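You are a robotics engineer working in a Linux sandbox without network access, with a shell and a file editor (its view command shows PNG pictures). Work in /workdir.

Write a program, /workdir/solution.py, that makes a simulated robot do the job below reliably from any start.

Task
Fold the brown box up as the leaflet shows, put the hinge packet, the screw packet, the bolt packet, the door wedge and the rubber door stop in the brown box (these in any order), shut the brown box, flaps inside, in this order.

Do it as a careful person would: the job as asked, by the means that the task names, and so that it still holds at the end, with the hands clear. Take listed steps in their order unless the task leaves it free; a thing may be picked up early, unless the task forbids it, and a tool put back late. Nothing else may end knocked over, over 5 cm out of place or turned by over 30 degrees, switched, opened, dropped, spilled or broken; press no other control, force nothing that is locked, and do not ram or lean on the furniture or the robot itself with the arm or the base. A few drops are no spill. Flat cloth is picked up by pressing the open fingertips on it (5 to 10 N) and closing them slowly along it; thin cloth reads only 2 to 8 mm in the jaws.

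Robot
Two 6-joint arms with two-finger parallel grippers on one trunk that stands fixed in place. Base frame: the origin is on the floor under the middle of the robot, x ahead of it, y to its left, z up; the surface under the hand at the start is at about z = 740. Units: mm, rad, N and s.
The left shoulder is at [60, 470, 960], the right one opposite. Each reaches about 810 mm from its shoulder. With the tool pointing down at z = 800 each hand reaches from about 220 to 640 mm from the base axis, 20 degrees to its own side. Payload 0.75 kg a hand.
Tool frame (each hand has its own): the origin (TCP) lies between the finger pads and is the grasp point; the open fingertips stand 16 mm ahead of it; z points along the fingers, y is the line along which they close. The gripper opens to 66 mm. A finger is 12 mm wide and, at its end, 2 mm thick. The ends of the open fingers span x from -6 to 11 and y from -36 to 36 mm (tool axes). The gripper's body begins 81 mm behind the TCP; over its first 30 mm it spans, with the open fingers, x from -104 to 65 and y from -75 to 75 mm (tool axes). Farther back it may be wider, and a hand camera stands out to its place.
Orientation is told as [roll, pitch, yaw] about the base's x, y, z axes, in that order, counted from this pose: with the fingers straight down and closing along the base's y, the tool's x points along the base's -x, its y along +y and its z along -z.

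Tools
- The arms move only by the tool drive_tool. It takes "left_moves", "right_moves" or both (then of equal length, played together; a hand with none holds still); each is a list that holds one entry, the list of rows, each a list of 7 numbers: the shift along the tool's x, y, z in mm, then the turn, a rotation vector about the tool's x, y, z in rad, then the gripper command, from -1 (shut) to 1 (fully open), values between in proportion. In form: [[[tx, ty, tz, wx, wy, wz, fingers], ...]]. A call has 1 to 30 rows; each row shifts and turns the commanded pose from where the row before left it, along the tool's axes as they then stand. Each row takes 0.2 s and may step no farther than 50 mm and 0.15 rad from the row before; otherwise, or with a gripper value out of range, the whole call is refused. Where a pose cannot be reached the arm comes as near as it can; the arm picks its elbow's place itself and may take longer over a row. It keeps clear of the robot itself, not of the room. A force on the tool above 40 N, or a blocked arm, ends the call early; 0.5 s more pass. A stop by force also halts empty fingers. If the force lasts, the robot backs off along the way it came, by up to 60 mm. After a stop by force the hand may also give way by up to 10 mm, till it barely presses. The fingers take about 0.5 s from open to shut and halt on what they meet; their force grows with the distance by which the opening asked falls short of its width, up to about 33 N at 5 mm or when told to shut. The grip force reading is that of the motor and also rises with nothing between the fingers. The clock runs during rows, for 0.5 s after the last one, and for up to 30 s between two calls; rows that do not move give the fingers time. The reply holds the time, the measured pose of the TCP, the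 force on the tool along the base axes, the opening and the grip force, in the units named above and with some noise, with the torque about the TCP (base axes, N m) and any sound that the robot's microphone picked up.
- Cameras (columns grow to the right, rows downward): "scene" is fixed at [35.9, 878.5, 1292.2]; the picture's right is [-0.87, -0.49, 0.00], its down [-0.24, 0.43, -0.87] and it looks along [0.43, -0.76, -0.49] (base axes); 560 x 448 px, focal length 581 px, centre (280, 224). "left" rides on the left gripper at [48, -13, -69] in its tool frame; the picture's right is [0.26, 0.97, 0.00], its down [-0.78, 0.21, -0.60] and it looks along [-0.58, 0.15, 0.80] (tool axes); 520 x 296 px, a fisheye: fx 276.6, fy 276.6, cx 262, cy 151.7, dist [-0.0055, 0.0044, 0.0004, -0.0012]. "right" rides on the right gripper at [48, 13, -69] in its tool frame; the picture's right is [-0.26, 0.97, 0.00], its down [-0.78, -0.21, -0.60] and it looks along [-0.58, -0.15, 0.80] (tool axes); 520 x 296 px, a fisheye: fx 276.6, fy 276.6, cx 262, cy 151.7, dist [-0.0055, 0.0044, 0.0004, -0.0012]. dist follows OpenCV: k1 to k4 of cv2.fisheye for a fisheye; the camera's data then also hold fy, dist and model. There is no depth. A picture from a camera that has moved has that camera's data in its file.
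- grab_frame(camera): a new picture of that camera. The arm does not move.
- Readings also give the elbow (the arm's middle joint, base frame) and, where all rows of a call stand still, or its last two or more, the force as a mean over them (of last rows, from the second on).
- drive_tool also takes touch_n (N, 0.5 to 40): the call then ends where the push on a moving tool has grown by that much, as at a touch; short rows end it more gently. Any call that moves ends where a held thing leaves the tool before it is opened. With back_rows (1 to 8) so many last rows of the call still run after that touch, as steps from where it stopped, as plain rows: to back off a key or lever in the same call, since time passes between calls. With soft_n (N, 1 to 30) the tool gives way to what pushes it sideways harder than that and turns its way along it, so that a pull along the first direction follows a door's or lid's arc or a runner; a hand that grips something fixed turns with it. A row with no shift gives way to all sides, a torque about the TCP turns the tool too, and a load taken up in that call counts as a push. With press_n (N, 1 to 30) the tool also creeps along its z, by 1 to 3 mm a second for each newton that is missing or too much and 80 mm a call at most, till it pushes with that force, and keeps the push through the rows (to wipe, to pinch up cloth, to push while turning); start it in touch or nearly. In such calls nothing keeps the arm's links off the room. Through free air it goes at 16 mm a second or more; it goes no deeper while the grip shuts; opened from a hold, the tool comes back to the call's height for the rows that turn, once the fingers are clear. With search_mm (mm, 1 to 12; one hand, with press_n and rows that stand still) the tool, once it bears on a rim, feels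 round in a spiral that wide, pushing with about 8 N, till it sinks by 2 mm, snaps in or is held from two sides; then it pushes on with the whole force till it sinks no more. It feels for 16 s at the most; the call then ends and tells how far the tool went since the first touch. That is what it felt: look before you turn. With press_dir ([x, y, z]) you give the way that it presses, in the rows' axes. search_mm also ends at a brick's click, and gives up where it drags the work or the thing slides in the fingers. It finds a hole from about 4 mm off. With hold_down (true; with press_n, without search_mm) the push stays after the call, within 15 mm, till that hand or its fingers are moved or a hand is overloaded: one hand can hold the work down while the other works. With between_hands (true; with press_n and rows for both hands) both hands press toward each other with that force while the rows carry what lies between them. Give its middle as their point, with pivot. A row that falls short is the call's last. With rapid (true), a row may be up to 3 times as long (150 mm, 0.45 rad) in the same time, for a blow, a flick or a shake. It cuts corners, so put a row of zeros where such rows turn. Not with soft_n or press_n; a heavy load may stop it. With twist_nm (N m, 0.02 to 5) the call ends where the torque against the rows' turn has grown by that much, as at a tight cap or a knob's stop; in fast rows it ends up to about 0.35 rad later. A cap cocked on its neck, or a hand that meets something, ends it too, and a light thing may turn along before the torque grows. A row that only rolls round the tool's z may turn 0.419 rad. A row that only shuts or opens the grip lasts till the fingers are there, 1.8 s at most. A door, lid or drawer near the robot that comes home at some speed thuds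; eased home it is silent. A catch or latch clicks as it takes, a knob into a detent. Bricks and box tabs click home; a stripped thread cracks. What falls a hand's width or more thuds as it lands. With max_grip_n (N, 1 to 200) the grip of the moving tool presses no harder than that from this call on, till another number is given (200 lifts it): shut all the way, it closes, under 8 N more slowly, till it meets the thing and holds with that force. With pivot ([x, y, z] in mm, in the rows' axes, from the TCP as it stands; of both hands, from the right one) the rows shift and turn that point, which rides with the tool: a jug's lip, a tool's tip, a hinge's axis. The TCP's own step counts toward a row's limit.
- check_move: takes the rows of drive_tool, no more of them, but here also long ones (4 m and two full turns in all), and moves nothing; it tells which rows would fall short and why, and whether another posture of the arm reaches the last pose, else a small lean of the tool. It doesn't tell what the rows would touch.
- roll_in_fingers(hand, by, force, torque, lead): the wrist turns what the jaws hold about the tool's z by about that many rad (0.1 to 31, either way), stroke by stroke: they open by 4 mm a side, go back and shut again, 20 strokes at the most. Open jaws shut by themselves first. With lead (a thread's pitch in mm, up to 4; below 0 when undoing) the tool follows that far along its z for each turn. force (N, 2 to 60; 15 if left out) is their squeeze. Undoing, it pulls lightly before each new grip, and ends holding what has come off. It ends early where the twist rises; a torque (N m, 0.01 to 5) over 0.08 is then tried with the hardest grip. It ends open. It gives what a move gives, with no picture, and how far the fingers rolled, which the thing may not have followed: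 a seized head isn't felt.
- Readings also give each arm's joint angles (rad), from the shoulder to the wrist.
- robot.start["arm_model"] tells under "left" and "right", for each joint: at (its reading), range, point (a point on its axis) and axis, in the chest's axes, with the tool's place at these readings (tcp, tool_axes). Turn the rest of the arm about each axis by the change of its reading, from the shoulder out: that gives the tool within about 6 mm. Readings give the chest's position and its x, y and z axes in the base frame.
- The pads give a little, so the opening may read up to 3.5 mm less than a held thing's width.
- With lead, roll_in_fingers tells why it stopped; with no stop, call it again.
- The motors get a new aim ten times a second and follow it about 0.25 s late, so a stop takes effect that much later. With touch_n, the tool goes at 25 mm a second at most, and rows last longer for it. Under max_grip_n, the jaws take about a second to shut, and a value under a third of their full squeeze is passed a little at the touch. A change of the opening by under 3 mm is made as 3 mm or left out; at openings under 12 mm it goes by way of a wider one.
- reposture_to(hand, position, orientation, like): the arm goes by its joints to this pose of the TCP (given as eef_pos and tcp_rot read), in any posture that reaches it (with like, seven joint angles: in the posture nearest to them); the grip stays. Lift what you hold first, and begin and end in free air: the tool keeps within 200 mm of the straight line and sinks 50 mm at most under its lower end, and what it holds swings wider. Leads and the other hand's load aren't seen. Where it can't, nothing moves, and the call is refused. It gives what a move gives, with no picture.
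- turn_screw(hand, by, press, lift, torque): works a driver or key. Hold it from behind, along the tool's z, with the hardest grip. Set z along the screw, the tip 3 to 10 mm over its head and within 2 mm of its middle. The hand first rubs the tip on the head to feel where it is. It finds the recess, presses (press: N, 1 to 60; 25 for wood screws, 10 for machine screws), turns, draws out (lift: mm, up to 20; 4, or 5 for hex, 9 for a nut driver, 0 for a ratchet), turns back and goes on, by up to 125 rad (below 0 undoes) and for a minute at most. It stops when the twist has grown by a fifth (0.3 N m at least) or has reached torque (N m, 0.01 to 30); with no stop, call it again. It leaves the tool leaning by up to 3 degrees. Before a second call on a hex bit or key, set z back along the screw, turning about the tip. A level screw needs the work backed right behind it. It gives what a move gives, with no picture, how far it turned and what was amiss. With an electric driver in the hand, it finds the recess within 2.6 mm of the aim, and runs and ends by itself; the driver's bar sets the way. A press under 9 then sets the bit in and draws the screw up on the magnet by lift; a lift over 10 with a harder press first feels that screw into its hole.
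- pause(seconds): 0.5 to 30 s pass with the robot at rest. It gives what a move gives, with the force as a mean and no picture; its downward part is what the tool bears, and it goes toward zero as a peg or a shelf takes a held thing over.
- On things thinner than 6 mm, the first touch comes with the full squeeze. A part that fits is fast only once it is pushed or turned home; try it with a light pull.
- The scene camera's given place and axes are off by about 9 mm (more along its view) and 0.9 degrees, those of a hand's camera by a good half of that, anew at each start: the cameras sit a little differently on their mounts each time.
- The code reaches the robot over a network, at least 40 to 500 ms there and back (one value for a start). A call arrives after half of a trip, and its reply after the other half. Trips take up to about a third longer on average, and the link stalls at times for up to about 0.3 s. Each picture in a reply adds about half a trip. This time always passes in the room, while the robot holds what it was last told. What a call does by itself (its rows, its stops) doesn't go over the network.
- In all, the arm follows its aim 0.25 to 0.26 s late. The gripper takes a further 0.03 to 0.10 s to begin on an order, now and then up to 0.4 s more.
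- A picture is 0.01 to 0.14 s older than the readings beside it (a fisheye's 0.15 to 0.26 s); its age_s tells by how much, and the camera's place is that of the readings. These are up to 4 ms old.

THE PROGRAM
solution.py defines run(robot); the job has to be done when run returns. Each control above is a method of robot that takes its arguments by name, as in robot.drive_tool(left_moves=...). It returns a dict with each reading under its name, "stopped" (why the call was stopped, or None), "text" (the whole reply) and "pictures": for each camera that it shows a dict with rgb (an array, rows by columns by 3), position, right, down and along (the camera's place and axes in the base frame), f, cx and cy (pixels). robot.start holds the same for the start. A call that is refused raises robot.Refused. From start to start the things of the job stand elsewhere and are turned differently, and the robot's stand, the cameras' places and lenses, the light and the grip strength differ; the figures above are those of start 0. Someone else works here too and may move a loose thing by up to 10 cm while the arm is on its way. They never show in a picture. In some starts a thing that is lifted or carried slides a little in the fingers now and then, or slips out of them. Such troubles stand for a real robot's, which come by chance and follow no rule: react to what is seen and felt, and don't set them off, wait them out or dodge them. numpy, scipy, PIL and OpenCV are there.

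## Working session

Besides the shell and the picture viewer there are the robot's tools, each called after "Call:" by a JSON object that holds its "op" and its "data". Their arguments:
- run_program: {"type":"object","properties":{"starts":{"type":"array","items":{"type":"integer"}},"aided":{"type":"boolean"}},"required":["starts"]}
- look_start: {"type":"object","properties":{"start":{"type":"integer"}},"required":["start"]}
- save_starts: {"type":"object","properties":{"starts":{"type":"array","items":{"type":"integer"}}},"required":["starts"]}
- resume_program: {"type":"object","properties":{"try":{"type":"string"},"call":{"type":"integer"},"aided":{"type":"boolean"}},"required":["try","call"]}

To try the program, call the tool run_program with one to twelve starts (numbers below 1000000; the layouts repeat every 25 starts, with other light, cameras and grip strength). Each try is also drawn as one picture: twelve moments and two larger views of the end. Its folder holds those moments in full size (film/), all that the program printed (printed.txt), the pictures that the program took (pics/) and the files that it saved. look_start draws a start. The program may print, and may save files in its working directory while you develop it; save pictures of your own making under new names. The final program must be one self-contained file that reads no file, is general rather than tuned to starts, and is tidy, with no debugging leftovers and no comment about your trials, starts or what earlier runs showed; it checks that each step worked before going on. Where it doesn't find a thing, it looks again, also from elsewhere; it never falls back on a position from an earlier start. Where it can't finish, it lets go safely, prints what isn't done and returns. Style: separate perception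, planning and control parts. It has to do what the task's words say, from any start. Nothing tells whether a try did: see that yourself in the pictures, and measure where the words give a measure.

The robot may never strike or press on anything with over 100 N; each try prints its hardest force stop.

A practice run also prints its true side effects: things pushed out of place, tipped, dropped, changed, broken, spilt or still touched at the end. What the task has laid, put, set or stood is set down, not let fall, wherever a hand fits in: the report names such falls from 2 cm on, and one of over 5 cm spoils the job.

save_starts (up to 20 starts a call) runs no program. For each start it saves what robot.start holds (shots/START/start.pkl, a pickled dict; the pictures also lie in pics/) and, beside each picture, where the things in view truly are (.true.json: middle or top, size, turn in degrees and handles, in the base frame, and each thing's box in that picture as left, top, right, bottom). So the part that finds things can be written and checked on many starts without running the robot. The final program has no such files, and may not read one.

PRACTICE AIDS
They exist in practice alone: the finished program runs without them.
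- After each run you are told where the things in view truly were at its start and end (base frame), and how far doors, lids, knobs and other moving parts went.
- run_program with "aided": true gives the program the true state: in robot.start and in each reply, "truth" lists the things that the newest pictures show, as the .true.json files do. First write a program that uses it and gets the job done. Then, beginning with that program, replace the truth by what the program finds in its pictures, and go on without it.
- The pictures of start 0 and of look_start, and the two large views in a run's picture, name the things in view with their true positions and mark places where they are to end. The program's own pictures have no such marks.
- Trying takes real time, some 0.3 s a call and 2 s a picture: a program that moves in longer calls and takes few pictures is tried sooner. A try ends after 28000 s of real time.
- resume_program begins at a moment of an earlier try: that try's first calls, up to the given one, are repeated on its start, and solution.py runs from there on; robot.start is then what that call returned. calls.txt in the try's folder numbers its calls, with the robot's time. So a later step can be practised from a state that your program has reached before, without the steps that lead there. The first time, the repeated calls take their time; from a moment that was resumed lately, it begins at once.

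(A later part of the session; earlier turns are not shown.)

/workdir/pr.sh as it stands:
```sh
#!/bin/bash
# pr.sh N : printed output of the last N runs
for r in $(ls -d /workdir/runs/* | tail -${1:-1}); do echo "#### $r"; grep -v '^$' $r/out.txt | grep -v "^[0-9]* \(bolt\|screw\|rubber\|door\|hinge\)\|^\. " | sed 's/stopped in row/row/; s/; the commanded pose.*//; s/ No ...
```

```bash
cd /workdir; wc src/* dev/h3.py mk.sh pr.sh; cat mk.sh; cat src/a_head* src/c_model*
```

```text
   202    883   7085 src/a_head.py
   173   1010   7826 src/c_model.py
   391   2491  20974 src/d_vision.py
   609   3674  28348 src/e_plan.py
   232   1145  10880 src/f_control.py
   567   2756  26682 src/h_job.py
    89    429   6521 dev/h3.py
    12     69    654 mk.sh
     3     57    353 pr.sh
  2278  12514 109323 total
#!/bin/bash
# mk.sh [harness] [python settings] [run folder pattern] [stage]
cd /workdir; cat src/*.py > dev/prog.py; cp dev/prog.py solution.py
if [ -n "$1" ]; then
 cat dev/$1.py >> solution.py; echo -e "CHEAT=False; UPTO=99; SKIP=(); STATE=None\n$2" >> solution.py
 [ -n "$3" ] && python3 - "$3" "$4" <<'P'
import sys,glob,pickle,base64
r=sorted(glob.glob('/workdir/runs/'+sys.argv[1]+'*'))[-1]; k=int(sys.argv[2]); n,b,*x=pickle.load(open(r+'/log.pkl','rb'))[1][k if k<20 else 1000+k]; k=x[0] if x else k
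open('/workdir/solution.py','a').write('STATE=(%d,%d,%r)\n'%(k,n,base64.b64encode(b))); print(r,'call',n)
P
fi
python3 -m py_compile solution.py
"""Fold the cardboard box as its leaflet shows, pack the five door fittings and shut it.

The file has five parts: models (arm, box, fittings), perception, planning, control and the job.
Lengths are in mm, forces in N, hinge angles in degrees and joint angles in rad.
"""
import re
from collections import namedtuple

import cv2
import numpy as np
from scipy.ndimage import map_coordinates
from scipy.optimize import least_squares, minimize
from scipy.spatial.transform import Rotation

# ======================================================================================
# Models
# ======================================================================================

TABLE = 740.0
X, Y, UP = np.eye(3)


class Trouble(Exception):
    """A step did not go as planned."""


class OutOfReach(Trouble):
    """No way was found for an arm to make a move."""


def vec(*values):
    return np.array(values, float)


def unit(v):
    return np.asarray(v, float) / np.linalg.norm(v)


def sin(degrees):
    return np.sin(np.radians(degrees))


def cos(degrees):
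    return np.cos(np.radians(degrees))


def wrap(degrees):
    return (degrees + 180) % 360 - 180


def rotation(rotvec):
    return cv2.Rodrigues(np.array(rotvec, float))[0]


def rotvec_of(matrix):
    return Rotation.from_matrix(matrix).as_rotvec()


def turn(axis, degrees):
    return rotation(unit(axis) * np.radians(degrees))


def tool_axes(along, closing):
    """Axes of a tool whose fingers point along one direction and close nearest to another."""
    z = unit(along)
    y = unit(closing - z * np.dot(closing, z))
    return np.column_stack([np.cross(y, z), y, z])


def rolled(axes):
    """The same grasp with the hand rolled by half a turn."""
    return axes * [-1, -1, 1]


class Pose(namedtuple('Pose', 'origin axes')):
    """A rigid placement."""

    @classmethod
    def on_table(cls, x, y, yaw):
        return cls(vec(x, y, TABLE), turn(UP, yaw))

    @property
    def yaw(self):
        return np.degrees(np.arctan2(self.axes[1, 0], self.axes[0, 0]))

    def outward(self, points):
        return np.asarray(points, float) @ self.axes.T + self.origin

    def inward(self, points):
        return (np.asarray(points, float) - self.origin) @ self.axes

    def then(self, inner):
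        return Pose(self.outward(inner.origin), self.axes @ inner.axes)

    def inverse(self):
        return Pose(-self.origin @ self.axes, self.axes.T)

    def nudged(self, step):
        """Shifted by step[:3] and turned by the rotation vector step[3:], both in its own axes."""
        return self.then(Pose(step[:3], rotation(step[3:])))


BASE = Pose(np.zeros(3), np.eye(3))
TIP = vec(3, 0, 16)             # the middle between the fingertips, in the tool frame
OPEN = 66.0
DOWN = tool_axes(-UP, Y)


def _about_y(angle):
    c, s = np.cos(angle), np.sin(angle)
    return np.array([[c, 0, s], [0, 1, 0], [-s, 0, c]])


def _about_z(angle):
    c, s = np.cos(angle), np.sin(angle)
    return np.array([[c, -s, 0], [s, c, 0], [0, 0, 1]])


class Arm:
    """Kinematics of one arm, with the errors of its readings and of its camera's mount."""

    UPPER, FOREARM, HAND = vec(59.55, 0, 300), 300.0, 199.8
    LOWEST = vec(-3.054, -1.815, 0.035, -3.054, -1.8326, -3.054)
    HIGHEST = vec(3.054, 1.2217, 3.1067, 3.054, 2.199, 3.054)
    STIFFNESS = vec(75, 250, 220, 50, 50, 20)       # N m / rad

    def __init__(self, name):
        self.name, self.side = name, 1 if name == 'left' else -1
        self.shoulder = vec(60, 470 * self.side, 960)
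        self.mount = None
        self.trunk = 181.0              # the least x to which the gripper's body may be sent
        self.errors = np.zeros(16)      # 6 joint offsets, 4 sags under gravity, 6 of the mount

    def chain(self, q):
        """The tool's pose, and a point on each joint's axis with its direction."""
        s = -self.side
        waist = _about_z(s * q[0])
        upper = waist @ _about_y(q[1])
        fore = upper @ _about_y(q[2])
        roll = fore @ _about_z(s * q[3])
        bend = roll @ _about_y(q[4])
        tool = bend @ _about_z(s * q[5])
        elbow = self.shoulder + upper @ self.UPPER
        wrist = elbow + fore[:, 2] * self.FOREARM
        points = np.array([self.shoulder, self.shoulder, elbow, wrist, wrist, wrist])
        axes = np.array([s * waist[:, 2], waist[:, 1], upper[:, 1], s * fore[:, 2], roll[:, 1], s * bend[:, 2]])
        return Pose(wrist + tool[:, 2] * self.HAND, tool), points, axes

    def forward(self, q):
        return self.chain(q)[0]

    def jacobian(self, q):
        tool, points, axes = self.chain(q)
        return np.vstack([np.cross(axes, tool.origin - points).T, axes.T])

    def stretch(self, tool):
        """Distance from the shoulder to the wrist."""
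        return np.linalg.norm(tool.origin - tool.axes[:, 2] * self.HAND - self.shoulder)

    def inverse(self, tool):
        """Joint angles for a tool pose; the arm stretched toward it if it is too far."""
        s = -self.side
        wrist = tool.origin - tool.axes[:, 2] * self.HAND - self.shoulder
        upper, crank = np.linalg.norm(self.UPPER), np.arctan2(self.UPPER[0], self.UPPER[2])
        elbow = np.arccos(np.clip((wrist @ wrist - upper ** 2 - self.FOREARM ** 2) / (2 * upper * self.FOREARM), -1, 1))
        waist = np.arctan2(wrist[1], wrist[0])
        lift = (np.arctan2(np.hypot(*wrist[:2]), wrist[2]) - crank
                - np.arctan2(self.FOREARM * np.sin(elbow), upper + self.FOREARM * np.cos(elbow)))
        m = (_about_z(waist) @ _about_y(lift + elbow + crank)).T @ tool.axes
        return vec(s * waist, lift, elbow + crank, s * np.arctan2(m[1, 2], m[0, 2]),
                   np.arccos(np.clip(m[2, 2], -1, 1)), s * np.arctan2(m[2, 1], -m[2, 0]))

    def gravity(self, q):
        """Rough torques (N m) of the arm's own weight."""
        tool, points, axes = self.chain(q)
        shoulder, elbow, wrist = points[1:4]
        torque = np.zeros(6)
        for kg, centre, last in ((1.0, 0.3 * shoulder + 0.7 * elbow, 2), (0.8, (elbow + wrist) / 2, 3),
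                                 (0.9, wrist + 80 * tool.axes[:, 2], 6)):
            lever = centre - points[:last]
            torque[:last] += 0.00981 * kg * (lever[:, 0] * axes[:last, 1] - lever[:, 1] * axes[:last, 0])
        return torque

    def misreading(self, q):
        """How far the true joint angles lie from the ones read."""
        return self.errors[:6] + np.r_[0, self.errors[6:10], 0] * self.gravity(q)

    def true_tool(self, q):
        return self.forward(q + self.misreading(q))

    def true_camera(self, q):
        return self.true_tool(q).then(self.mount.nudged(self.errors[10:]))

    def joints_for(self, tool):
        """The readings at which the tool truly has this pose."""
        q = self.inverse(tool)
        return q - self.misreading(q - self.errors[:6])

    def give(self, q, force, lever):
        """How far the joints yield when a point at `lever` from the TCP pushes with a force."""
        return self.jacobian(q).T @ np.r_[force, np.cross(lever, force)] / 1000 / self.STIFFNESS


# The box frame has its origin on the table under the middle of the base, y toward the lid, z up.
CARD = 1.4                      # half the card's thickness; the hinges lie at this height
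SIDE_X, END_Y, EAR_Y, WALL = 106.55, 81.55, 78.2, 48.05
WING_X, LID = 102.0, 153.15
Panel = namedtuple('Panel', 'parent hinge outward outline')


def sided(kind, sign):
    return ('right ' if sign > 0 else 'left ') + kind


def _panels():
    """The flat blank: each panel's parent, hinge, direction away from the hinge and convex outline."""
    def band(y0, half0, y1, half1):
        return [(-half0, y0), (half0, y0), (half1, y1), (-half1, y1)]

    panels = {
        'base': (None, (0, 0), (0, 1), band(-END_Y, SIDE_X, END_Y, SIDE_X)),
        'front wall': ('base', (0, -END_Y), (0, -1), band(-END_Y, 108, -129.6, 108)),
        'wall top': ('front wall', (0, -129.6), (0, -1), band(-129.6, 105, -136.3, 105)),
        'inner wall': ('wall top', (0, -136.3), (0, -1), band(-136.3, 104.6, -181, 102)),
        'back wall': ('base', (0, END_Y), (0, 1), band(END_Y, 108, 129.6, 108)),
        'lid': ('back wall', (0, 129.6), (0, 1), band(129.6, WING_X, 282.7, WING_X)),
        'lid flap': ('lid', (0, 282.7), (0, 1), band(282.7, 97, 322, 86)),
    }
    for s in (1, -1):
        side = sided('side', s)
        for name, parent, hinge, outward, outline in (
                ('side', 'base', (SIDE_X, 0), (1, 0), [(SIDE_X, -EAR_Y), (154.8, -EAR_Y), (154.8, EAR_Y), (SIDE_X, EAR_Y)]),
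                ('front ear', side, (132, -EAR_Y), (0, -1),
                 [(110.6, -EAR_Y), (153.3, -EAR_Y), (153.3, -117), (143.8, -137), (110.6, -137)]),
                ('back ear', side, (132, EAR_Y), (0, 1),
                 [(110.6, EAR_Y), (153.3, EAR_Y), (153.3, 112.3), (143.2, 132.4), (110.6, 132.4)]),
                ('lid wing', 'lid', (WING_X, 206), (1, 0),
                 [(WING_X, 135.2), (112, 137.5), (122, 146), (132, 160), (142.3, 179.2), (142.3, 259.8), (WING_X, 275.2)]),
                ('tab', 'inner wall', (60, -181), (0, -1), [(43, -181), (77, -181), (77, -184.2), (43, -184.2)])):
            panels[sided(name, s)] = (parent, (s * hinge[0], hinge[1]), (s * outward[0], outward[1]),
                                      [(s * x, y) for x, y in outline])
    return {name: Panel(parent, vec(*hinge, 0), vec(*outward, 0), np.c_[outline, np.zeros(len(outline))])
            for name, (parent, hinge, outward, outline) in panels.items()}


PANELS = _panels()
NAMES = list(PANELS)


def _outline_edges(panel):
    """Each edge of a panel as (start, end, outward normal)."""
    for a, b in zip(panel.outline, np.roll(panel.outline, -1, 0)):
        normal = unit(np.cross(b - a, UP))
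        yield a, b, normal * np.sign(normal @ (a - panel.outline.mean(0)))


def _panel_planes():
    """Each panel as nine half-spaces n . p <= d; the first two are its faces."""
    planes = []
    for panel in PANELS.values():
        own = [np.r_[UP, CARD], np.r_[-UP, CARD]] + [np.r_[n, n @ a] for a, _, n in _outline_edges(panel)]
        planes.append(own + [own[-1]] * (9 - len(own)))
    return np.array(planes)


def _edge_samples(spacing=5.0):
    """Points along the edges of both faces of every panel: panel index, point, tangent, lies on a crease."""
    samples = []
    for index, panel in enumerate(PANELS.values()):
        for a, b, normal in _outline_edges(panel):
            length = np.linalg.norm(b - a) - 4
            crease = normal @ panel.outward < -0.999 and re.search('side|front wall|back wall|lid', NAMES[index])
            count = int(length / spacing) if length > spacing else 0
            for along in 2 + (np.arange(count) + 0.5) / max(count, 1) * length:
                samples += [(index, a + unit(b - a) * along + UP * z, unit(b - a), bool(crease)) for z in (CARD, -CARD)]
    return [np.array(column) for column in zip(*samples)]


PLANES = _panel_planes()
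EDGE_PANEL, EDGE_POINT, EDGE_TANGENT, EDGE_CREASE = _edge_samples()


def family(names):
    """The named panels and all that hang on them."""
    found = set(names)
    for name, panel in PANELS.items():
        if panel.parent in found:
            found.add(name)
    return found


class Shape:
    """The panels in the box frame for given hinge angles."""

    def __init__(self, angles):
        self.places = {'base': Pose(UP * CARD, np.eye(3))}
        for name, panel in list(PANELS.items())[1:]:
            self.places[name] = self.places[panel.parent]
            if angles.get(name, 0):
                fold = turn(vec(panel.outward[1], -panel.outward[0], 0), angles[name])
                self.places[name] = self.places[name].then(Pose(panel.hinge - fold @ panel.hinge, fold))
        self.origins, self.axes = (np.array(column) for column in zip(*self.places.values()))

    def edge_points(self, chosen):
        panels = EDGE_PANEL[chosen]
        return np.einsum('nij,nj->ni', self.axes[panels], EDGE_POINT[chosen]) + self.origins[panels]

    def edge_tangents(self, chosen):
        return np.einsum('nij,nj->ni', self.axes[EDGE_PANEL[chosen]], EDGE_TANGENT[chosen])

    def trace(self, eye, points):
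        """What the rays from the eye through the points meet first: panel index or -1, distance, normal.

        Cut edges that do not face upward look dark and count as nothing.
        """
        rays = (points - eye) / np.linalg.norm(points - eye, axis=1, keepdims=True)
        normals = np.einsum('kij,kpj->kpi', self.axes, PLANES[..., :3])
        room = PLANES[..., 3] + np.einsum('kpi,ki->kp', normals, self.origins - eye)
        rate = (rays @ normals.reshape(-1, 3).T).reshape(len(rays), *room.shape)
        reach = room / np.where(np.abs(rate) < 1e-9, 1e-9, rate)
        entries = np.where(rate < 0, reach, -np.inf)
        face, entry = entries.argmax(2), entries.max(2)
        normal = normals[np.arange(len(NAMES)), face]
        met = (entry > 0) & (entry < np.where(rate >= 0, reach, np.inf).min(2)) & ((face < 2) | (normal[..., 2] > 0.3))
        entry = np.where(met, entry, np.inf)
        ray, first = np.arange(len(rays)), entry.argmin(1)
        return np.where(met.any(1), first, -1), entry[ray, first], normal[ray, first]


Box = namedtuple('Box', 'pose angles')


# A stance is one way for a fitting to lie: its corners, long along x, and where along x it is best held.
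Stance = namedtuple('Stance', 'corners hold')


def _block(length, width, height):
    return Stance(np.array([(x * length / 2, y * width / 2, z * height)
                            for x in (-1, 1) for y in (-1, 1) for z in (0, 1)]), 0.0)


def _packet(length, width, height):
    return [_block(length, width, height), _block(length, height, width)]


def _wedge():
    profile = [(-42, 0), (42, 0), (42, 2.5), (-28, 20), (-42, 20)]
    return [Stance(np.array([(x, y, z) for x, z in profile for y in (-15, 15)], float), -14.0)] + [
        Stance(np.array([(x, way * (y - 10), z) for x, y in profile for z in (0, 30)], float), -33.0) for way in (1, -1)]


def _puck():
    rings = np.array([(r * cos(a), r * sin(a), z) for a in range(0, 360, 15) for r, z in ((19, 0), (19, 16), (16.5, 20))])
    return [Stance(rings, 0.0), Stance(rings[:, [0, 2, 1]] + (0, -10, 19), 0.0)]


STANCES = {'hinge packet': _packet(84, 44, 19), 'screw packet': _packet(56, 40, 20), 'bolt packet': _packet(80, 32, 19),
           'door wedge': _wedge(), 'rubber door stop': _puck()}
PACKETS = [name for name in STANCES if 'packet' in name]


class Fitting(namedtuple('Fitting', 'name stance pose')):
    """One of the things to be packed, as it lies."""

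    @property
    def corners(self):
        return self.pose.outward(self.stance.corners)

    @property
    def size(self):
        return np.ptp(self.stance.corners, axis=0)

    @property
    def is_round(self):
        return abs(self.size[0] - self.size[1]) < 1
```

```bash
cd /workdir; cat src/h_job*
```

```text
# ======================================================================================
# The job
# ======================================================================================

# Where the box stands for each kind of work: x, and y toward the shoulder of the hand on its front wall's side.
AT_FRONT, FOR_BACK_EARS, AT_BACK, FOR_PACKING, FOR_SHUTTING = (395, 60), (382, -25), (395, -25), (388, 20), (400, 5)

# Where each fitting goes, for a box whose lid points to the robot's right: x, y and the turn of its length.
PLACES = {'hinge packet': (58, -19, 90), 'bolt packet': (3, -19, 90), 'screw packet': (-52, -19, 90),
          'door wedge': (-28, 50, 0), 'rubber door stop': (52, 48, 0)}


class Job:
    """The steps of the task. Each looks at what it has done and tries again where that falls short."""

    def __init__(self, robot):
        self.rig = Rig(robot)
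        self._box = None
        self.near = 1                   # the sign of the box's side that faces the robot
        self.holder = None              # the hand that holds the box still
        self.fittings = {}              # those that are still to be packed, as last seen
        self.packed = {}                # those in the box, with their poses in its frame

    @property
    def box(self):
        return self._box

    @box.setter
    def box(self, box):
        self._box, self.rig.obstacle = box, footprint(box)

    @property
    def front(self):
        """The hand on the front wall's side."""
        return self.rig.hands[self.near < 0]

    @property
    def back(self):
        return self.rig.hands[self.near > 0]

    def other(self, hand):
        return self.rig.hands[hand is self.rig.left]

    def angle(self, hinge):
        return self.box.angles.get(hinge, 0.0)

    def expect(self, angles):
        self.box = Box(self.box.pose, {**self.box.angles, **angles})

    def station(self, place):
        return Pose.on_table(place[0], place[1] * self.near, 90 + 90 * self.near)

    # ---- Moving about

    def rise(self, hand, height):
        lift = height - hand.goal.point[2]
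        if lift > 0:
            inward = unit((hand.arm.shoulder - hand.goal.point) * (1, 1, 0)) * max(0, hand.arm.stretch(tool_of(hand.goal)) - 550)
            hand.play(hand.script().by(UP * min(lift, 45)).by(UP * max(0, lift - 45) + inward))

    def park(self, hand):
        rest = vec(340, 400 * hand.arm.side, 970)
        if np.linalg.norm(hand.goal.point - rest) > 1:
            self.rise(hand, TABLE + 70)
            hand.play(Script(BASE, rest, DOWN))

    def use(self, hand):
        """Get the other hand out of the way, unless it holds the box."""
        if self.other(hand) is not self.holder:
            self.park(self.other(hand))
        return hand

    def let_go(self, hand):
        """Open the fingers and back off along them."""
        script = hand.script()
        script.to(force=0 * UP, opening=min(OPEN, max(36, hand.reading('width') + 12)), rows=3)
        hand.play(script.by(UP * 8, pace=0.2).by(unit(UP - script.last.axes[:, 2]) * 60).call())
        hand.carrying = 0.0
        if hand is self.holder:
            self.holder = None

    def release(self):
        if self.holder:
            self.let_go(self.holder)

    def hold(self, hand, script):
        self.use(hand)
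        self.holder = hand
        hand.play(script)

    def recover(self):
        """After a mishap: both hands off the work and out of the way."""
        for hand in self.rig.hands:
            hand.queue = []
            tip = hand.tool.outward(TIP)
            if tip[2] < max(TABLE + 70, headroom(self.rig.obstacle, tip)) or hand is self.holder:
                self.let_go(hand)
        self.holder = None
        for hand in self.rig.hands:
            self.park(hand)

    def until(self, done, act, tries, what, recheck=None):
        """Repeat an action till its aim is reached; after a mishap `recheck` finds out how things stand."""
        for _ in range(tries):
            if done():
                return
            try:
                act()
            except Trouble as trouble:
                print(f'{what}: {trouble}')
                self.recover()
                if recheck:
                    recheck()
        if not done():
            raise Trouble(what + ' did not succeed')

    def fold(self, hand, hinge, least, act, tries):
        """Work on a crease till it stays at an angle; `least` gives that angle for each try, the last for all further."""
        aims = list(np.atleast_1d(least))

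        def attempt():
            if len(aims) > 1:
                aims.pop(0)
            act()

        def recheck():
            middle = Shape(self.box.angles).places[hinge].outward(PANELS[hinge].outline).mean(0)
            self.look(hand, middle * (0.6, 0.8, 0), PANELS[hinge].outward, [between(hinge, 0, 110)])

        self.until(lambda: self.angle(hinge) > aims[0], attempt, tries, 'folding the ' + hinge, recheck)

    # ---- Seeing the box

    def view(self, hand, frame, target, axes, distance, both_rolls=True):
        self.use(hand)
        hand.play(plan_look(hand.arm, frame, vec(*target), axes, distance, hand.joints[5] / 2, both_rolls))
        return hand.view()

    def look(self, hand, target, closing=X, doubts=(), along=-UP):
        """Find the box and the angles in doubt; look from farther off if it is not where it should be."""
        for distance, shift in ((280, 24), (360, 48), (420, 130)):
            view = self.view(hand, self.box.pose, target, tool_axes(along, closing), distance)
            fit = locate_box(view, self.box, doubts, shift)
            if fit.support > 0.7 and fit.count > 25:
                self.box = fit.box
                return view
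            closing = np.cross(UP, closing)
        raise Trouble('the box is not to be seen')

    def calibrate(self):
        """Find the blank, and by looking at it from many sides how both arms misread their poses."""
        self.rig.together({hand: Script(BASE, (340, 400 * hand.arm.side, 970), DOWN) for hand in self.rig.hands})
        calibration = Calibration([hand.arm for hand in self.rig.hands])
        for hand in self.rig.hands:
            for x, y in ((350, 30), (400, 120), (400, -60)):
                view = self.view(hand, BASE, (x, y * hand.arm.side, TABLE), DOWN, 400)
                fit = track_flat_blank(view, calibration.blank, 56) if calibration.blank else None
                if not fit or fit.support < 0.75:
                    fit = find_flat_blank(view)
                if fit.support > 0.75 and fit.count > 60:
                    calibration.add(view, fit)
                    break
            else:
                raise Trouble('the flat box is not to be seen')
            for count, script in enumerate(plan_calibration(hand.arm, calibration.blank, 8)):
                hand.adopt()
                hand.play(script)
                view = hand.view()
                fit = track_flat_blank(view, calibration.blank, 42 if count < 4 else 21)
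                if fit.support > 0.75 and fit.count > 35:
                    calibration.add(view, fit)
            calibration.add_fingertips(hand.arm)
            hand.adopt()
        self.box = Box(calibration.blank, {})
        self.near = 1 if abs(self.box.pose.yaw) > 90 else -1

    # ---- Folding

    def arrange(self, place, hand, plan=lambda box: None):
        """Drag the box to a station, or as near to it as lets a plan be carried out, unless it stands well."""
        def works(pose):
            try:
                plan(Box(pose, self.box.angles))
            except OutOfReach:
                return False
            return True

        def stands_well():
            off = self.station(place).inverse().then(self.box.pose)
            return abs(off.origin[0]) < 32 and abs(off.origin[1]) < 22 and abs(off.yaw) < 6 and works(self.box.pose)

        for _ in range(3):
            if stands_well():
                return
            self.release()
            spots = {shift: self.station((place[0] + shift, place[1])) for shift in range(-30, 37, 6)}
            good = {shift for shift, spot in spots.items() if works(spot)}
            best = min(list(spots)[1:-1], key=lambda shift: abs(shift) - 100 * (shift in good)
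                       - 30 * len(good & {shift - 6, shift + 6}))
            for dragger in (hand, self.other(hand)):
                try:
                    script = plan_drag(dragger.arm, self.box, spots[best])
                    break
                except OutOfReach:
                    continue
            else:
                return
            self.use(dragger).play(script)
            self.box = Box(spots[best], self.box.angles)
            self.look(hand, (0, -30 if hand is self.front else 110, 0))

    def stroke(self, hand, flap, angle, peak):
        """One stroke on a flap that lies on the table or leans over it; returns how far it was bent."""
        pinch = plan_pinch(hand.arm, self.box.pose, flap, angle, peak)
        self.use(hand).play(pinch)
        stand = stand_for(flap, angle)
        if angle < 33:
            stand = np.clip(hand.reading('width') + 0.5 - reach_of(flap, angle), stand - 7, stand + 5)
        hand.play(add_stroke(hand.script(self.box.pose), flap, angle, stand, peak))
        return sum(crease_stroke(flap.length, angle, stand, peak), [])[-1][1]

    def crease(self, hand, hinge, along, peak, place=None):
        """A stroke on a flap, with the box at a station if one is given, and a look at the result."""
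        flap = flap_of(hinge, along)
        if place:
            self.arrange(place, hand, lambda box: plan_pinch(hand.arm, box.pose, flap, max(0, self.angle(hinge)), peak))
        angle = max(0, self.angle(hinge))
        rest = max(angle, rest_after(self.stroke(hand, flap, angle, peak)))
        self.expect({hinge: rest})
        self.look(hand, flap.hinge, flap.outward, [between(hinge, max(0, angle - 10), rest + 15)],
                  -UP - flap.outward * 0.3 * (rest < 55))

    def crease_first_side(self):
        """Work on whichever side can be reached where the blank lies."""
        for side in sorted((self.near, -self.near), key=lambda side: -round(self.angle(sided('side', side)) / 10)):
            for hand, along in sorted(((self.front, -60), (self.back, 60)), key=lambda choice: np.linalg.norm(
                    self.box.pose.outward(Y * choice[1]) - choice[0].arm.shoulder)):
                try:
                    return self.crease(hand, sided('side', side), along, 160)
                except OutOfReach:
                    continue
        raise OutOfReach('no side of the blank can be reached')

    def raise_sides(self):
        hand, helper = self.front, self.back
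        sides = [sided('side', side) for side in (self.near, -self.near)]

        def overbend(name):
            def plan(box):
                return plan_overbend(hand.arm, box.pose, flap_of(name, -30), self.angle(name))

            self.arrange(AT_FRONT, hand, plan)
            if not self.holder:
                self.hold(helper, plan_hold(helper.arm, self.box.pose, 150, Y * 0.4))
                self.look(hand, (0, -40, 0))
            hand.play(plan(self.box))
            self.expect({name: 87})
            self.look(hand, (0, -40, 0), doubts=[between(name, 70, 100)])

        self.until(lambda: max(map(self.angle, sides)) > 60, self.crease_first_side, 12, 'raising a side',
                   lambda: self.look(hand, (0, 0, 0), doubts=[between(name, 0, 80) for name in sides]))
        for name in sides:
            self.fold(hand, name, 60, lambda: self.crease(hand, name, -60, 160, AT_FRONT), 12)
        for name in sides:
            self.fold(hand, name, (84, 84, 82, 79), lambda: overbend(name), 5)
        self.release()

    def fold_ears(self, end):
        """The two ears at the back (1) or at the front (-1)."""
        hand, place = (self.back, FOR_BACK_EARS) if end > 0 else (self.front, AT_FRONT)
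        helper = self.other(hand)

        def fold(side, name):
            self.arrange(place, hand, lambda box: plan_ear(hand.arm, box, side, end, 168))
            if not self.holder:
                self.hold(helper, plan_hold(helper.arm, self.box.pose, -35 if end > 0 else 150, -Y * 0.4 * end))
                self.look(hand, (0, 80 * end, 10))
            hand.play(plan_ear(hand.arm, self.box, side, end, 168))
            self.expect({name: 86})
            self.look(hand, (0, 80 * end, 10), doubts=[between(name, 0, 115)])

        for side in (self.near, -self.near):
            name = sided('back ear' if end > 0 else 'front ear', side)
            self.fold(hand, name, (78, 78, 72), lambda: fold(side, name), 5)
        self.release()

    def roll_front_wall(self):
        hand, helper = self.front, self.back
        hinges = ('front wall', 'wall top', 'inner wall')
        rolled_up = dict(zip(hinges, (90, 87, 93)))

        def folds():
            return self.angle('wall top') + self.angle('inner wall')

        def look_at_top():
            options = [dict(zip(hinges, (0, total * 0.8, total * 0.2))) for total in range(0, 50, 3)]
            self.look(hand, (0, -140, 0), X, [options], -UP + Y * 0.3)

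        def crease():
            flap = flap_of('wall top', 0)
            self.arrange(AT_FRONT, hand, lambda box: plan_pinch(hand.arm, box.pose, flap, 0, 130))
            self.stroke(hand, flap, max(0, folds()), 130)
            look_at_top()

        def look_at_wall():
            options = [dict(zip(hinges, (wall, total * share, total * (1 - share)))) for wall in range(0, 61, 10)
                       for total, share in ((15, 0.9), (30, 0.8), (50, 0.7), (75, 0.6), (100, 0.5), (115, 0.45))]
            self.look(hand, (0, -70, 20), doubts=[[rolled_up] + options])

        def roll():
            def plan(box):
                return plan_roll(hand.arm, box.pose, self.angle('front wall'), folds())

            self.arrange(AT_FRONT, hand, plan)
            self.hold(helper, plan_hold(helper.arm, self.box.pose, 35, Y * 0.6, 36))
            self.look(hand, (0, -130, 0))
            hand.play(plan(self.box))
            self.release()
            self.expect(rolled_up)
            look_at_wall()
            for _ in range(2):
                if self.rig.clicks < 2 and self.angle('front wall') > 80:
                    hand.play(plan_seat_tabs(hand.arm, self.box.pose))
                    look_at_wall()

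        self.until(lambda: folds() > 13, crease, 6, 'creasing the top of the front wall', look_at_top)
        self.until(lambda: self.angle('front wall') > 80, roll, 4, 'rolling the front wall', look_at_wall)
        if self.rig.clicks < 2:
            print('The front wall stands, but its tabs have not been heard to click home.')

    def fold_lid_flaps(self):
        for name, along, peak, least in ((sided('lid wing', self.near), 24, 175, (90, 90, 90, 90, 90, 90, 86)),
                                         (sided('lid wing', -self.near), 34, 175, (90, 90, 90, 90, 90, 90, 90, 90, 86)),
                                         ('lid flap', 0, 128, 58)):
            self.fold(self.back, name, least, lambda: self.crease(self.back, name, along, peak, AT_BACK), 12)

    def steady(self):
        self.hold(self.front, plan_steady(self.front.arm, self.box, self.near))

    def look_at_lid(self):
        """With the lid anywhere between lying and upright."""
        options = [{'back wall': wall, 'lid': lid} for wall in range(0, 61, 5) for lid in range(0, wall + 1, 8)]
        self.look(self.front, (0, 60, 40), X, [options])

    def raise_back_wall(self):
        def lift():
            self.arrange(FOR_SHUTTING, self.front, lambda box: plan_break_back_wall(self.back.arm, box, self.near))
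            if not self.holder:
                self.steady()
                self.look(self.back, (0, 190, 0))
            self.back.play(plan_break_back_wall(self.back.arm, self.box, self.near))
            self.expect({'back wall': 22})
            self.look(self.back, (0, 170, 40), doubts=[between('back wall', 0, 50)])

        def stand_up():
            if not self.holder:
                self.arrange(FOR_SHUTTING, self.front)
                self.steady()
            script = push_lid(plan_raise_lid(self.back.arm, self.box, 112).call(), 112, 45, 0)
            self.back.play(script.by(Y * 50).by(UP * 60))
            self.expect({'back wall': 44, 'lid': 4})
            self.release()
            self.look_at_lid()

        self.until(lambda: self.angle('back wall') > 14, lift, 4, 'lifting the lid', self.look_at_lid)
        self.until(lambda: self.angle('back wall') > 33, stand_up, 3, 'raising the back wall', self.look_at_lid)

    def shut(self):
        front, back = self.front, self.back

        def look():
            options = [{'back wall': wall, 'lid': lid} for wall in (45, 55, 70, 88) for lid in range(wall - 45, wall + 6, 6)]
            self.look(front, (0, -40, 40), X, [options], back_ray(-60))

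        def attempt():
            self.arrange(FOR_SHUTTING, front)
            self.steady()
            back.play(plan_raise_lid(back.arm, self.box, 135))
            self.release()
            front.play(Script(self.box.pose, (0, -150, 130), from_the_front(45)))
            back.play(push_lid(back.script(self.box.pose), 135, 157, 3))
            self.holder = back
            self.expect({'back wall': 89, 'lid': 67})
            fit = locate_box(front.view(), self.box, [between('lid', 55, 75), between('lid flap', 50, 90)], 18)
            if fit.support > 0.6:
                self.box = fit.box
            front.play(plan_tuck(front.arm, self.box))
            lid = self.angle('lid')
            self.rig.together({front: follow_flap(front.script(self.box.pose), self.box, lid, lid + 12),
                               back: push_lid(back.script(self.box.pose), 157, 169, 4)})
            front.play(front.script(self.box.pose).by((0, -12, 4), force=0 * UP, pace=0.3).by((0, -50, 40)))
            script = push_lid(back.script(self.box.pose), 169, 181, 8).to(rows=2).call()
            back.play(script.to(force=0 * UP).by(UP * 20, pace=0.15).by(UP * 80))
            self.holder = None
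            self.expect({'back wall': 88, 'lid': 91, 'lid flap': 86})
            look()

        self.until(lambda: self.angle('back wall') + self.angle('lid') > 174, attempt, 3, 'shutting the lid', look)

    # ---- The fittings

    def hand_for(self, fitting):
        return min(self.rig.hands, key=lambda hand: np.linalg.norm(fitting.pose.origin - hand.arm.shoulder))

    def survey(self, names):
        """Look over the table till the named fittings are found."""
        missing = set(names)
        for name in names:
            self.fittings.pop(name, None)
        for x, y, closing in ((430, 400, X), (330, 400, Y), (560, 330, Y), (450, 280, -X), (450, 520, X), (540, 80, Y), (330, 100, Y)):
            for hand in self.rig.hands:
                if any((name in PACKETS) == (hand is self.rig.left) for name in missing) or (missing and y < 300):
                    view = self.view(hand, BASE, (x, y * hand.arm.side, TABLE), tool_axes(-UP, closing), 380)
                    for name in list(missing):
                        fitting = find_fitting(view, name)
                        if fitting:
                            self.fittings[name] = fitting
                            missing.remove(name)
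        if missing:
            raise Trouble('not to be seen: ' + ', '.join(sorted(missing)))

    def examine(self, name):
        """Take a close look at a fitting, and look for it anew if it has gone."""
        for _ in range(3):
            if name not in self.fittings:
                self.survey([name])
            known = self.fittings.pop(name)
            hand = self.hand_for(known)
            for distance in (170, 300):
                view = self.view(hand, BASE, known.pose.origin + UP * 10, tool_axes(-UP, known.pose.axes[:, 1]), distance)
                fitting = find_fitting(view, name, known.pose.origin[2])
                if fitting:
                    self.fittings[name] = fitting
                    if np.linalg.norm(fitting.pose.origin - known.pose.origin) < 40:
                        return fitting
                    break
        raise Trouble(f'the {name} is not to be seen from close by')

    def others(self, name):
        """The corners of all other fittings."""
        return ([fitting.corners for fitting in self.fittings.values() if fitting.name != name]
                + [self.box.pose.outward(fitting.corners) for fitting in self.packed.values()])

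    def is_inside(self, fitting):
        x, y, _ = self.box.pose.inward(fitting.corners).T
        return np.abs(x).max() < SIDE_X + 4 and -END_Y < y.min() and y.max() < END_Y + 2

    def set_down(self, hand, script, careful=True):
        """Carry what the hand holds to where a script ends, and let go of it if it is at the right height."""
        self.rise(hand, script.goals[-1].point[2] + 36)
        hand.play(script)
        if hand.reading('width') < hand.carrying - 9:
            raise Slipped('the fitting is no longer in the fingers')
        if careful and hand.miss[2] > 12:
            raise Trouble('the fitting has landed on something')
        opening, hand.carrying = min(OPEN, hand.carrying + 9), 0.0
        hand.play(hand.script().to(opening=opening, rows=3).by(UP * 25, pace=0.4).by(UP * 50))

    def transfer(self, name, targets, height):
        """Pick a fitting up and set it down in one of the target poses; True if that is done."""
        fitting = self.examine(name)
        hand = self.hand_for(fitting)
        obstacles = self.others(name) + (walls_of(self.box) if self.is_inside(fitting) else [])
        try:
            move = plan_transfer(hand.arm, fitting, targets(fitting), obstacles, height)
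        except OutOfReach:
            return self.is_inside(fitting) or self.draw_near(hand, fitting)
        hand.play(move.pick)
        if hand.miss[2] > 7:
            raise Trouble('a finger has landed on something')
        hand.play(hand.script().grip())
        if abs(hand.reading('width') - move.width + 2) > 6:
            raise Trouble(f'the {name} is not in the fingers')
        hand.carrying = move.width
        try:
            self.set_down(hand, move.place)
        except Slipped:
            self.fittings[name] = fitting._replace(pose=Pose(vec(*hand.tool.origin[:2], TABLE), fitting.pose.axes))
            raise
        except Trouble:
            self.set_down(hand, move.put_back, careful=False)
            raise
        self.fittings[name] = fitting._replace(pose=move.target)
        return True

    def draw_near(self, hand, fitting):
        """Slide a fitting that cannot be taken where it lies toward the middle of the hand's reach."""
        way = unit((vec(400, 430 * hand.arm.side, 0) - fitting.pose.origin) * (1, 1, 0))
        obstacles = self.others(fitting.name) + [footprint(self.box)]
        shifts = [turn(UP, angle) @ way * length for length in (110, 70) for angle in (0, 20, -20, 40, -40)]

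        def room(shift):
            swept = np.vstack([fitting.corners + shift / 3, fitting.corners + shift])
            return min(20, *(gap(swept, obstacle) for obstacle in obstacles))

        shift = max(shifts, key=room)
        hand.play(plan_draw(hand.arm, fitting, shift))
        self.fittings[fitting.name] = fitting._replace(pose=Pose(fitting.pose.origin + shift, fitting.pose.axes))

    def work_zone(self):
        flat = [self.box.pose] + [self.station(place) for place in (AT_FRONT, AT_BACK)]
        return np.vstack([*(footprint(Box(pose, {})) for pose in flat), self.station(AT_FRONT).outward([(-20, -215, 0), (20, -215, 0)])])

    def clear_table(self):
        """Move the fittings that lie where the blank and the hands will be."""
        zone = self.work_zone()

        def parking(fitting):
            side = self.hand_for(fitting).arm.side
            spots = [Pose.on_table(x, y * side, yaw) for x in range(300, 541, 20) for y in range(320, 541, 20)
                     for yaw in ((90, -90) if fitting.name in PACKETS else (0, 180))]

            def cost(spot):
                corners = fitting._replace(pose=spot).corners
                room = min(gap(corners, zone) - 10, *(gap(corners, other) for other in self.others(fitting.name)))
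                return 30 * max(0, 40 - room) + np.linalg.norm(spot.origin - fitting.pose.origin)

            return sorted(spots, key=cost)[:2]

        self.survey(list(STANCES))
        for name in sorted(STANCES, key=lambda name: -gap(self.fittings[name].corners, zone)):
            self.until(lambda: name in self.fittings and gap(self.fittings[name].corners, zone) > 28,
                       lambda: self.transfer(name, parking, 40), 5, f'moving the {name} aside')
        self.look(self.front, (0, 0, 0))

    def pack(self):
        def targets(fitting):
            x, y, yaw = PLACES[fitting.name]
            return [self.box.pose.then(Pose(vec(x * self.near, y, 2 * CARD), turn(UP, yaw + flip))) for flip in (0, 180)]

        def put(name):
            self.arrange(FOR_PACKING, self.front)
            if self.transfer(name, targets, 62):
                fitting = self.fittings[name]
                view = self.look(self.front, (0, 0, 10))
                self.fittings[name] = fitting = find_fitting(view, name, TABLE + 2 * CARD) or fitting
                if self.is_inside(fitting):
                    self.packed[name] = self.fittings.pop(name)._replace(pose=self.box.pose.inverse().then(fitting.pose))

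        for name in PLACES:
            self.until(lambda: name in self.packed, lambda: put(name), 6, f'packing the {name}', self.look_at_lid)

    def steps(self):
        return [('find the box', self.calibrate),
                ('make room for folding', self.clear_table),
                ('raise the sides', self.raise_sides),
                ('fold the back ears in', lambda: self.fold_ears(1)),
                ('fold the front ears in', lambda: self.fold_ears(-1)),
                ('roll the front wall', self.roll_front_wall),
                ('fold the wings and the flap of the lid', self.fold_lid_flaps),
                ('raise the back wall and the lid', self.raise_back_wall),
                ('put the fittings in the box', self.pack),
                ('shut the box', self.shut)]


def run(robot):
    job = Job(robot)
    steps = job.steps()
    try:
        while steps:
            steps[0][1]()
            steps.pop(0)
    except (Trouble, robot.Refused) as trouble:
        print(f'Stopped: {trouble}. Not done: ' + '; '.join(name for name, _ in steps))
    job.recover()
```

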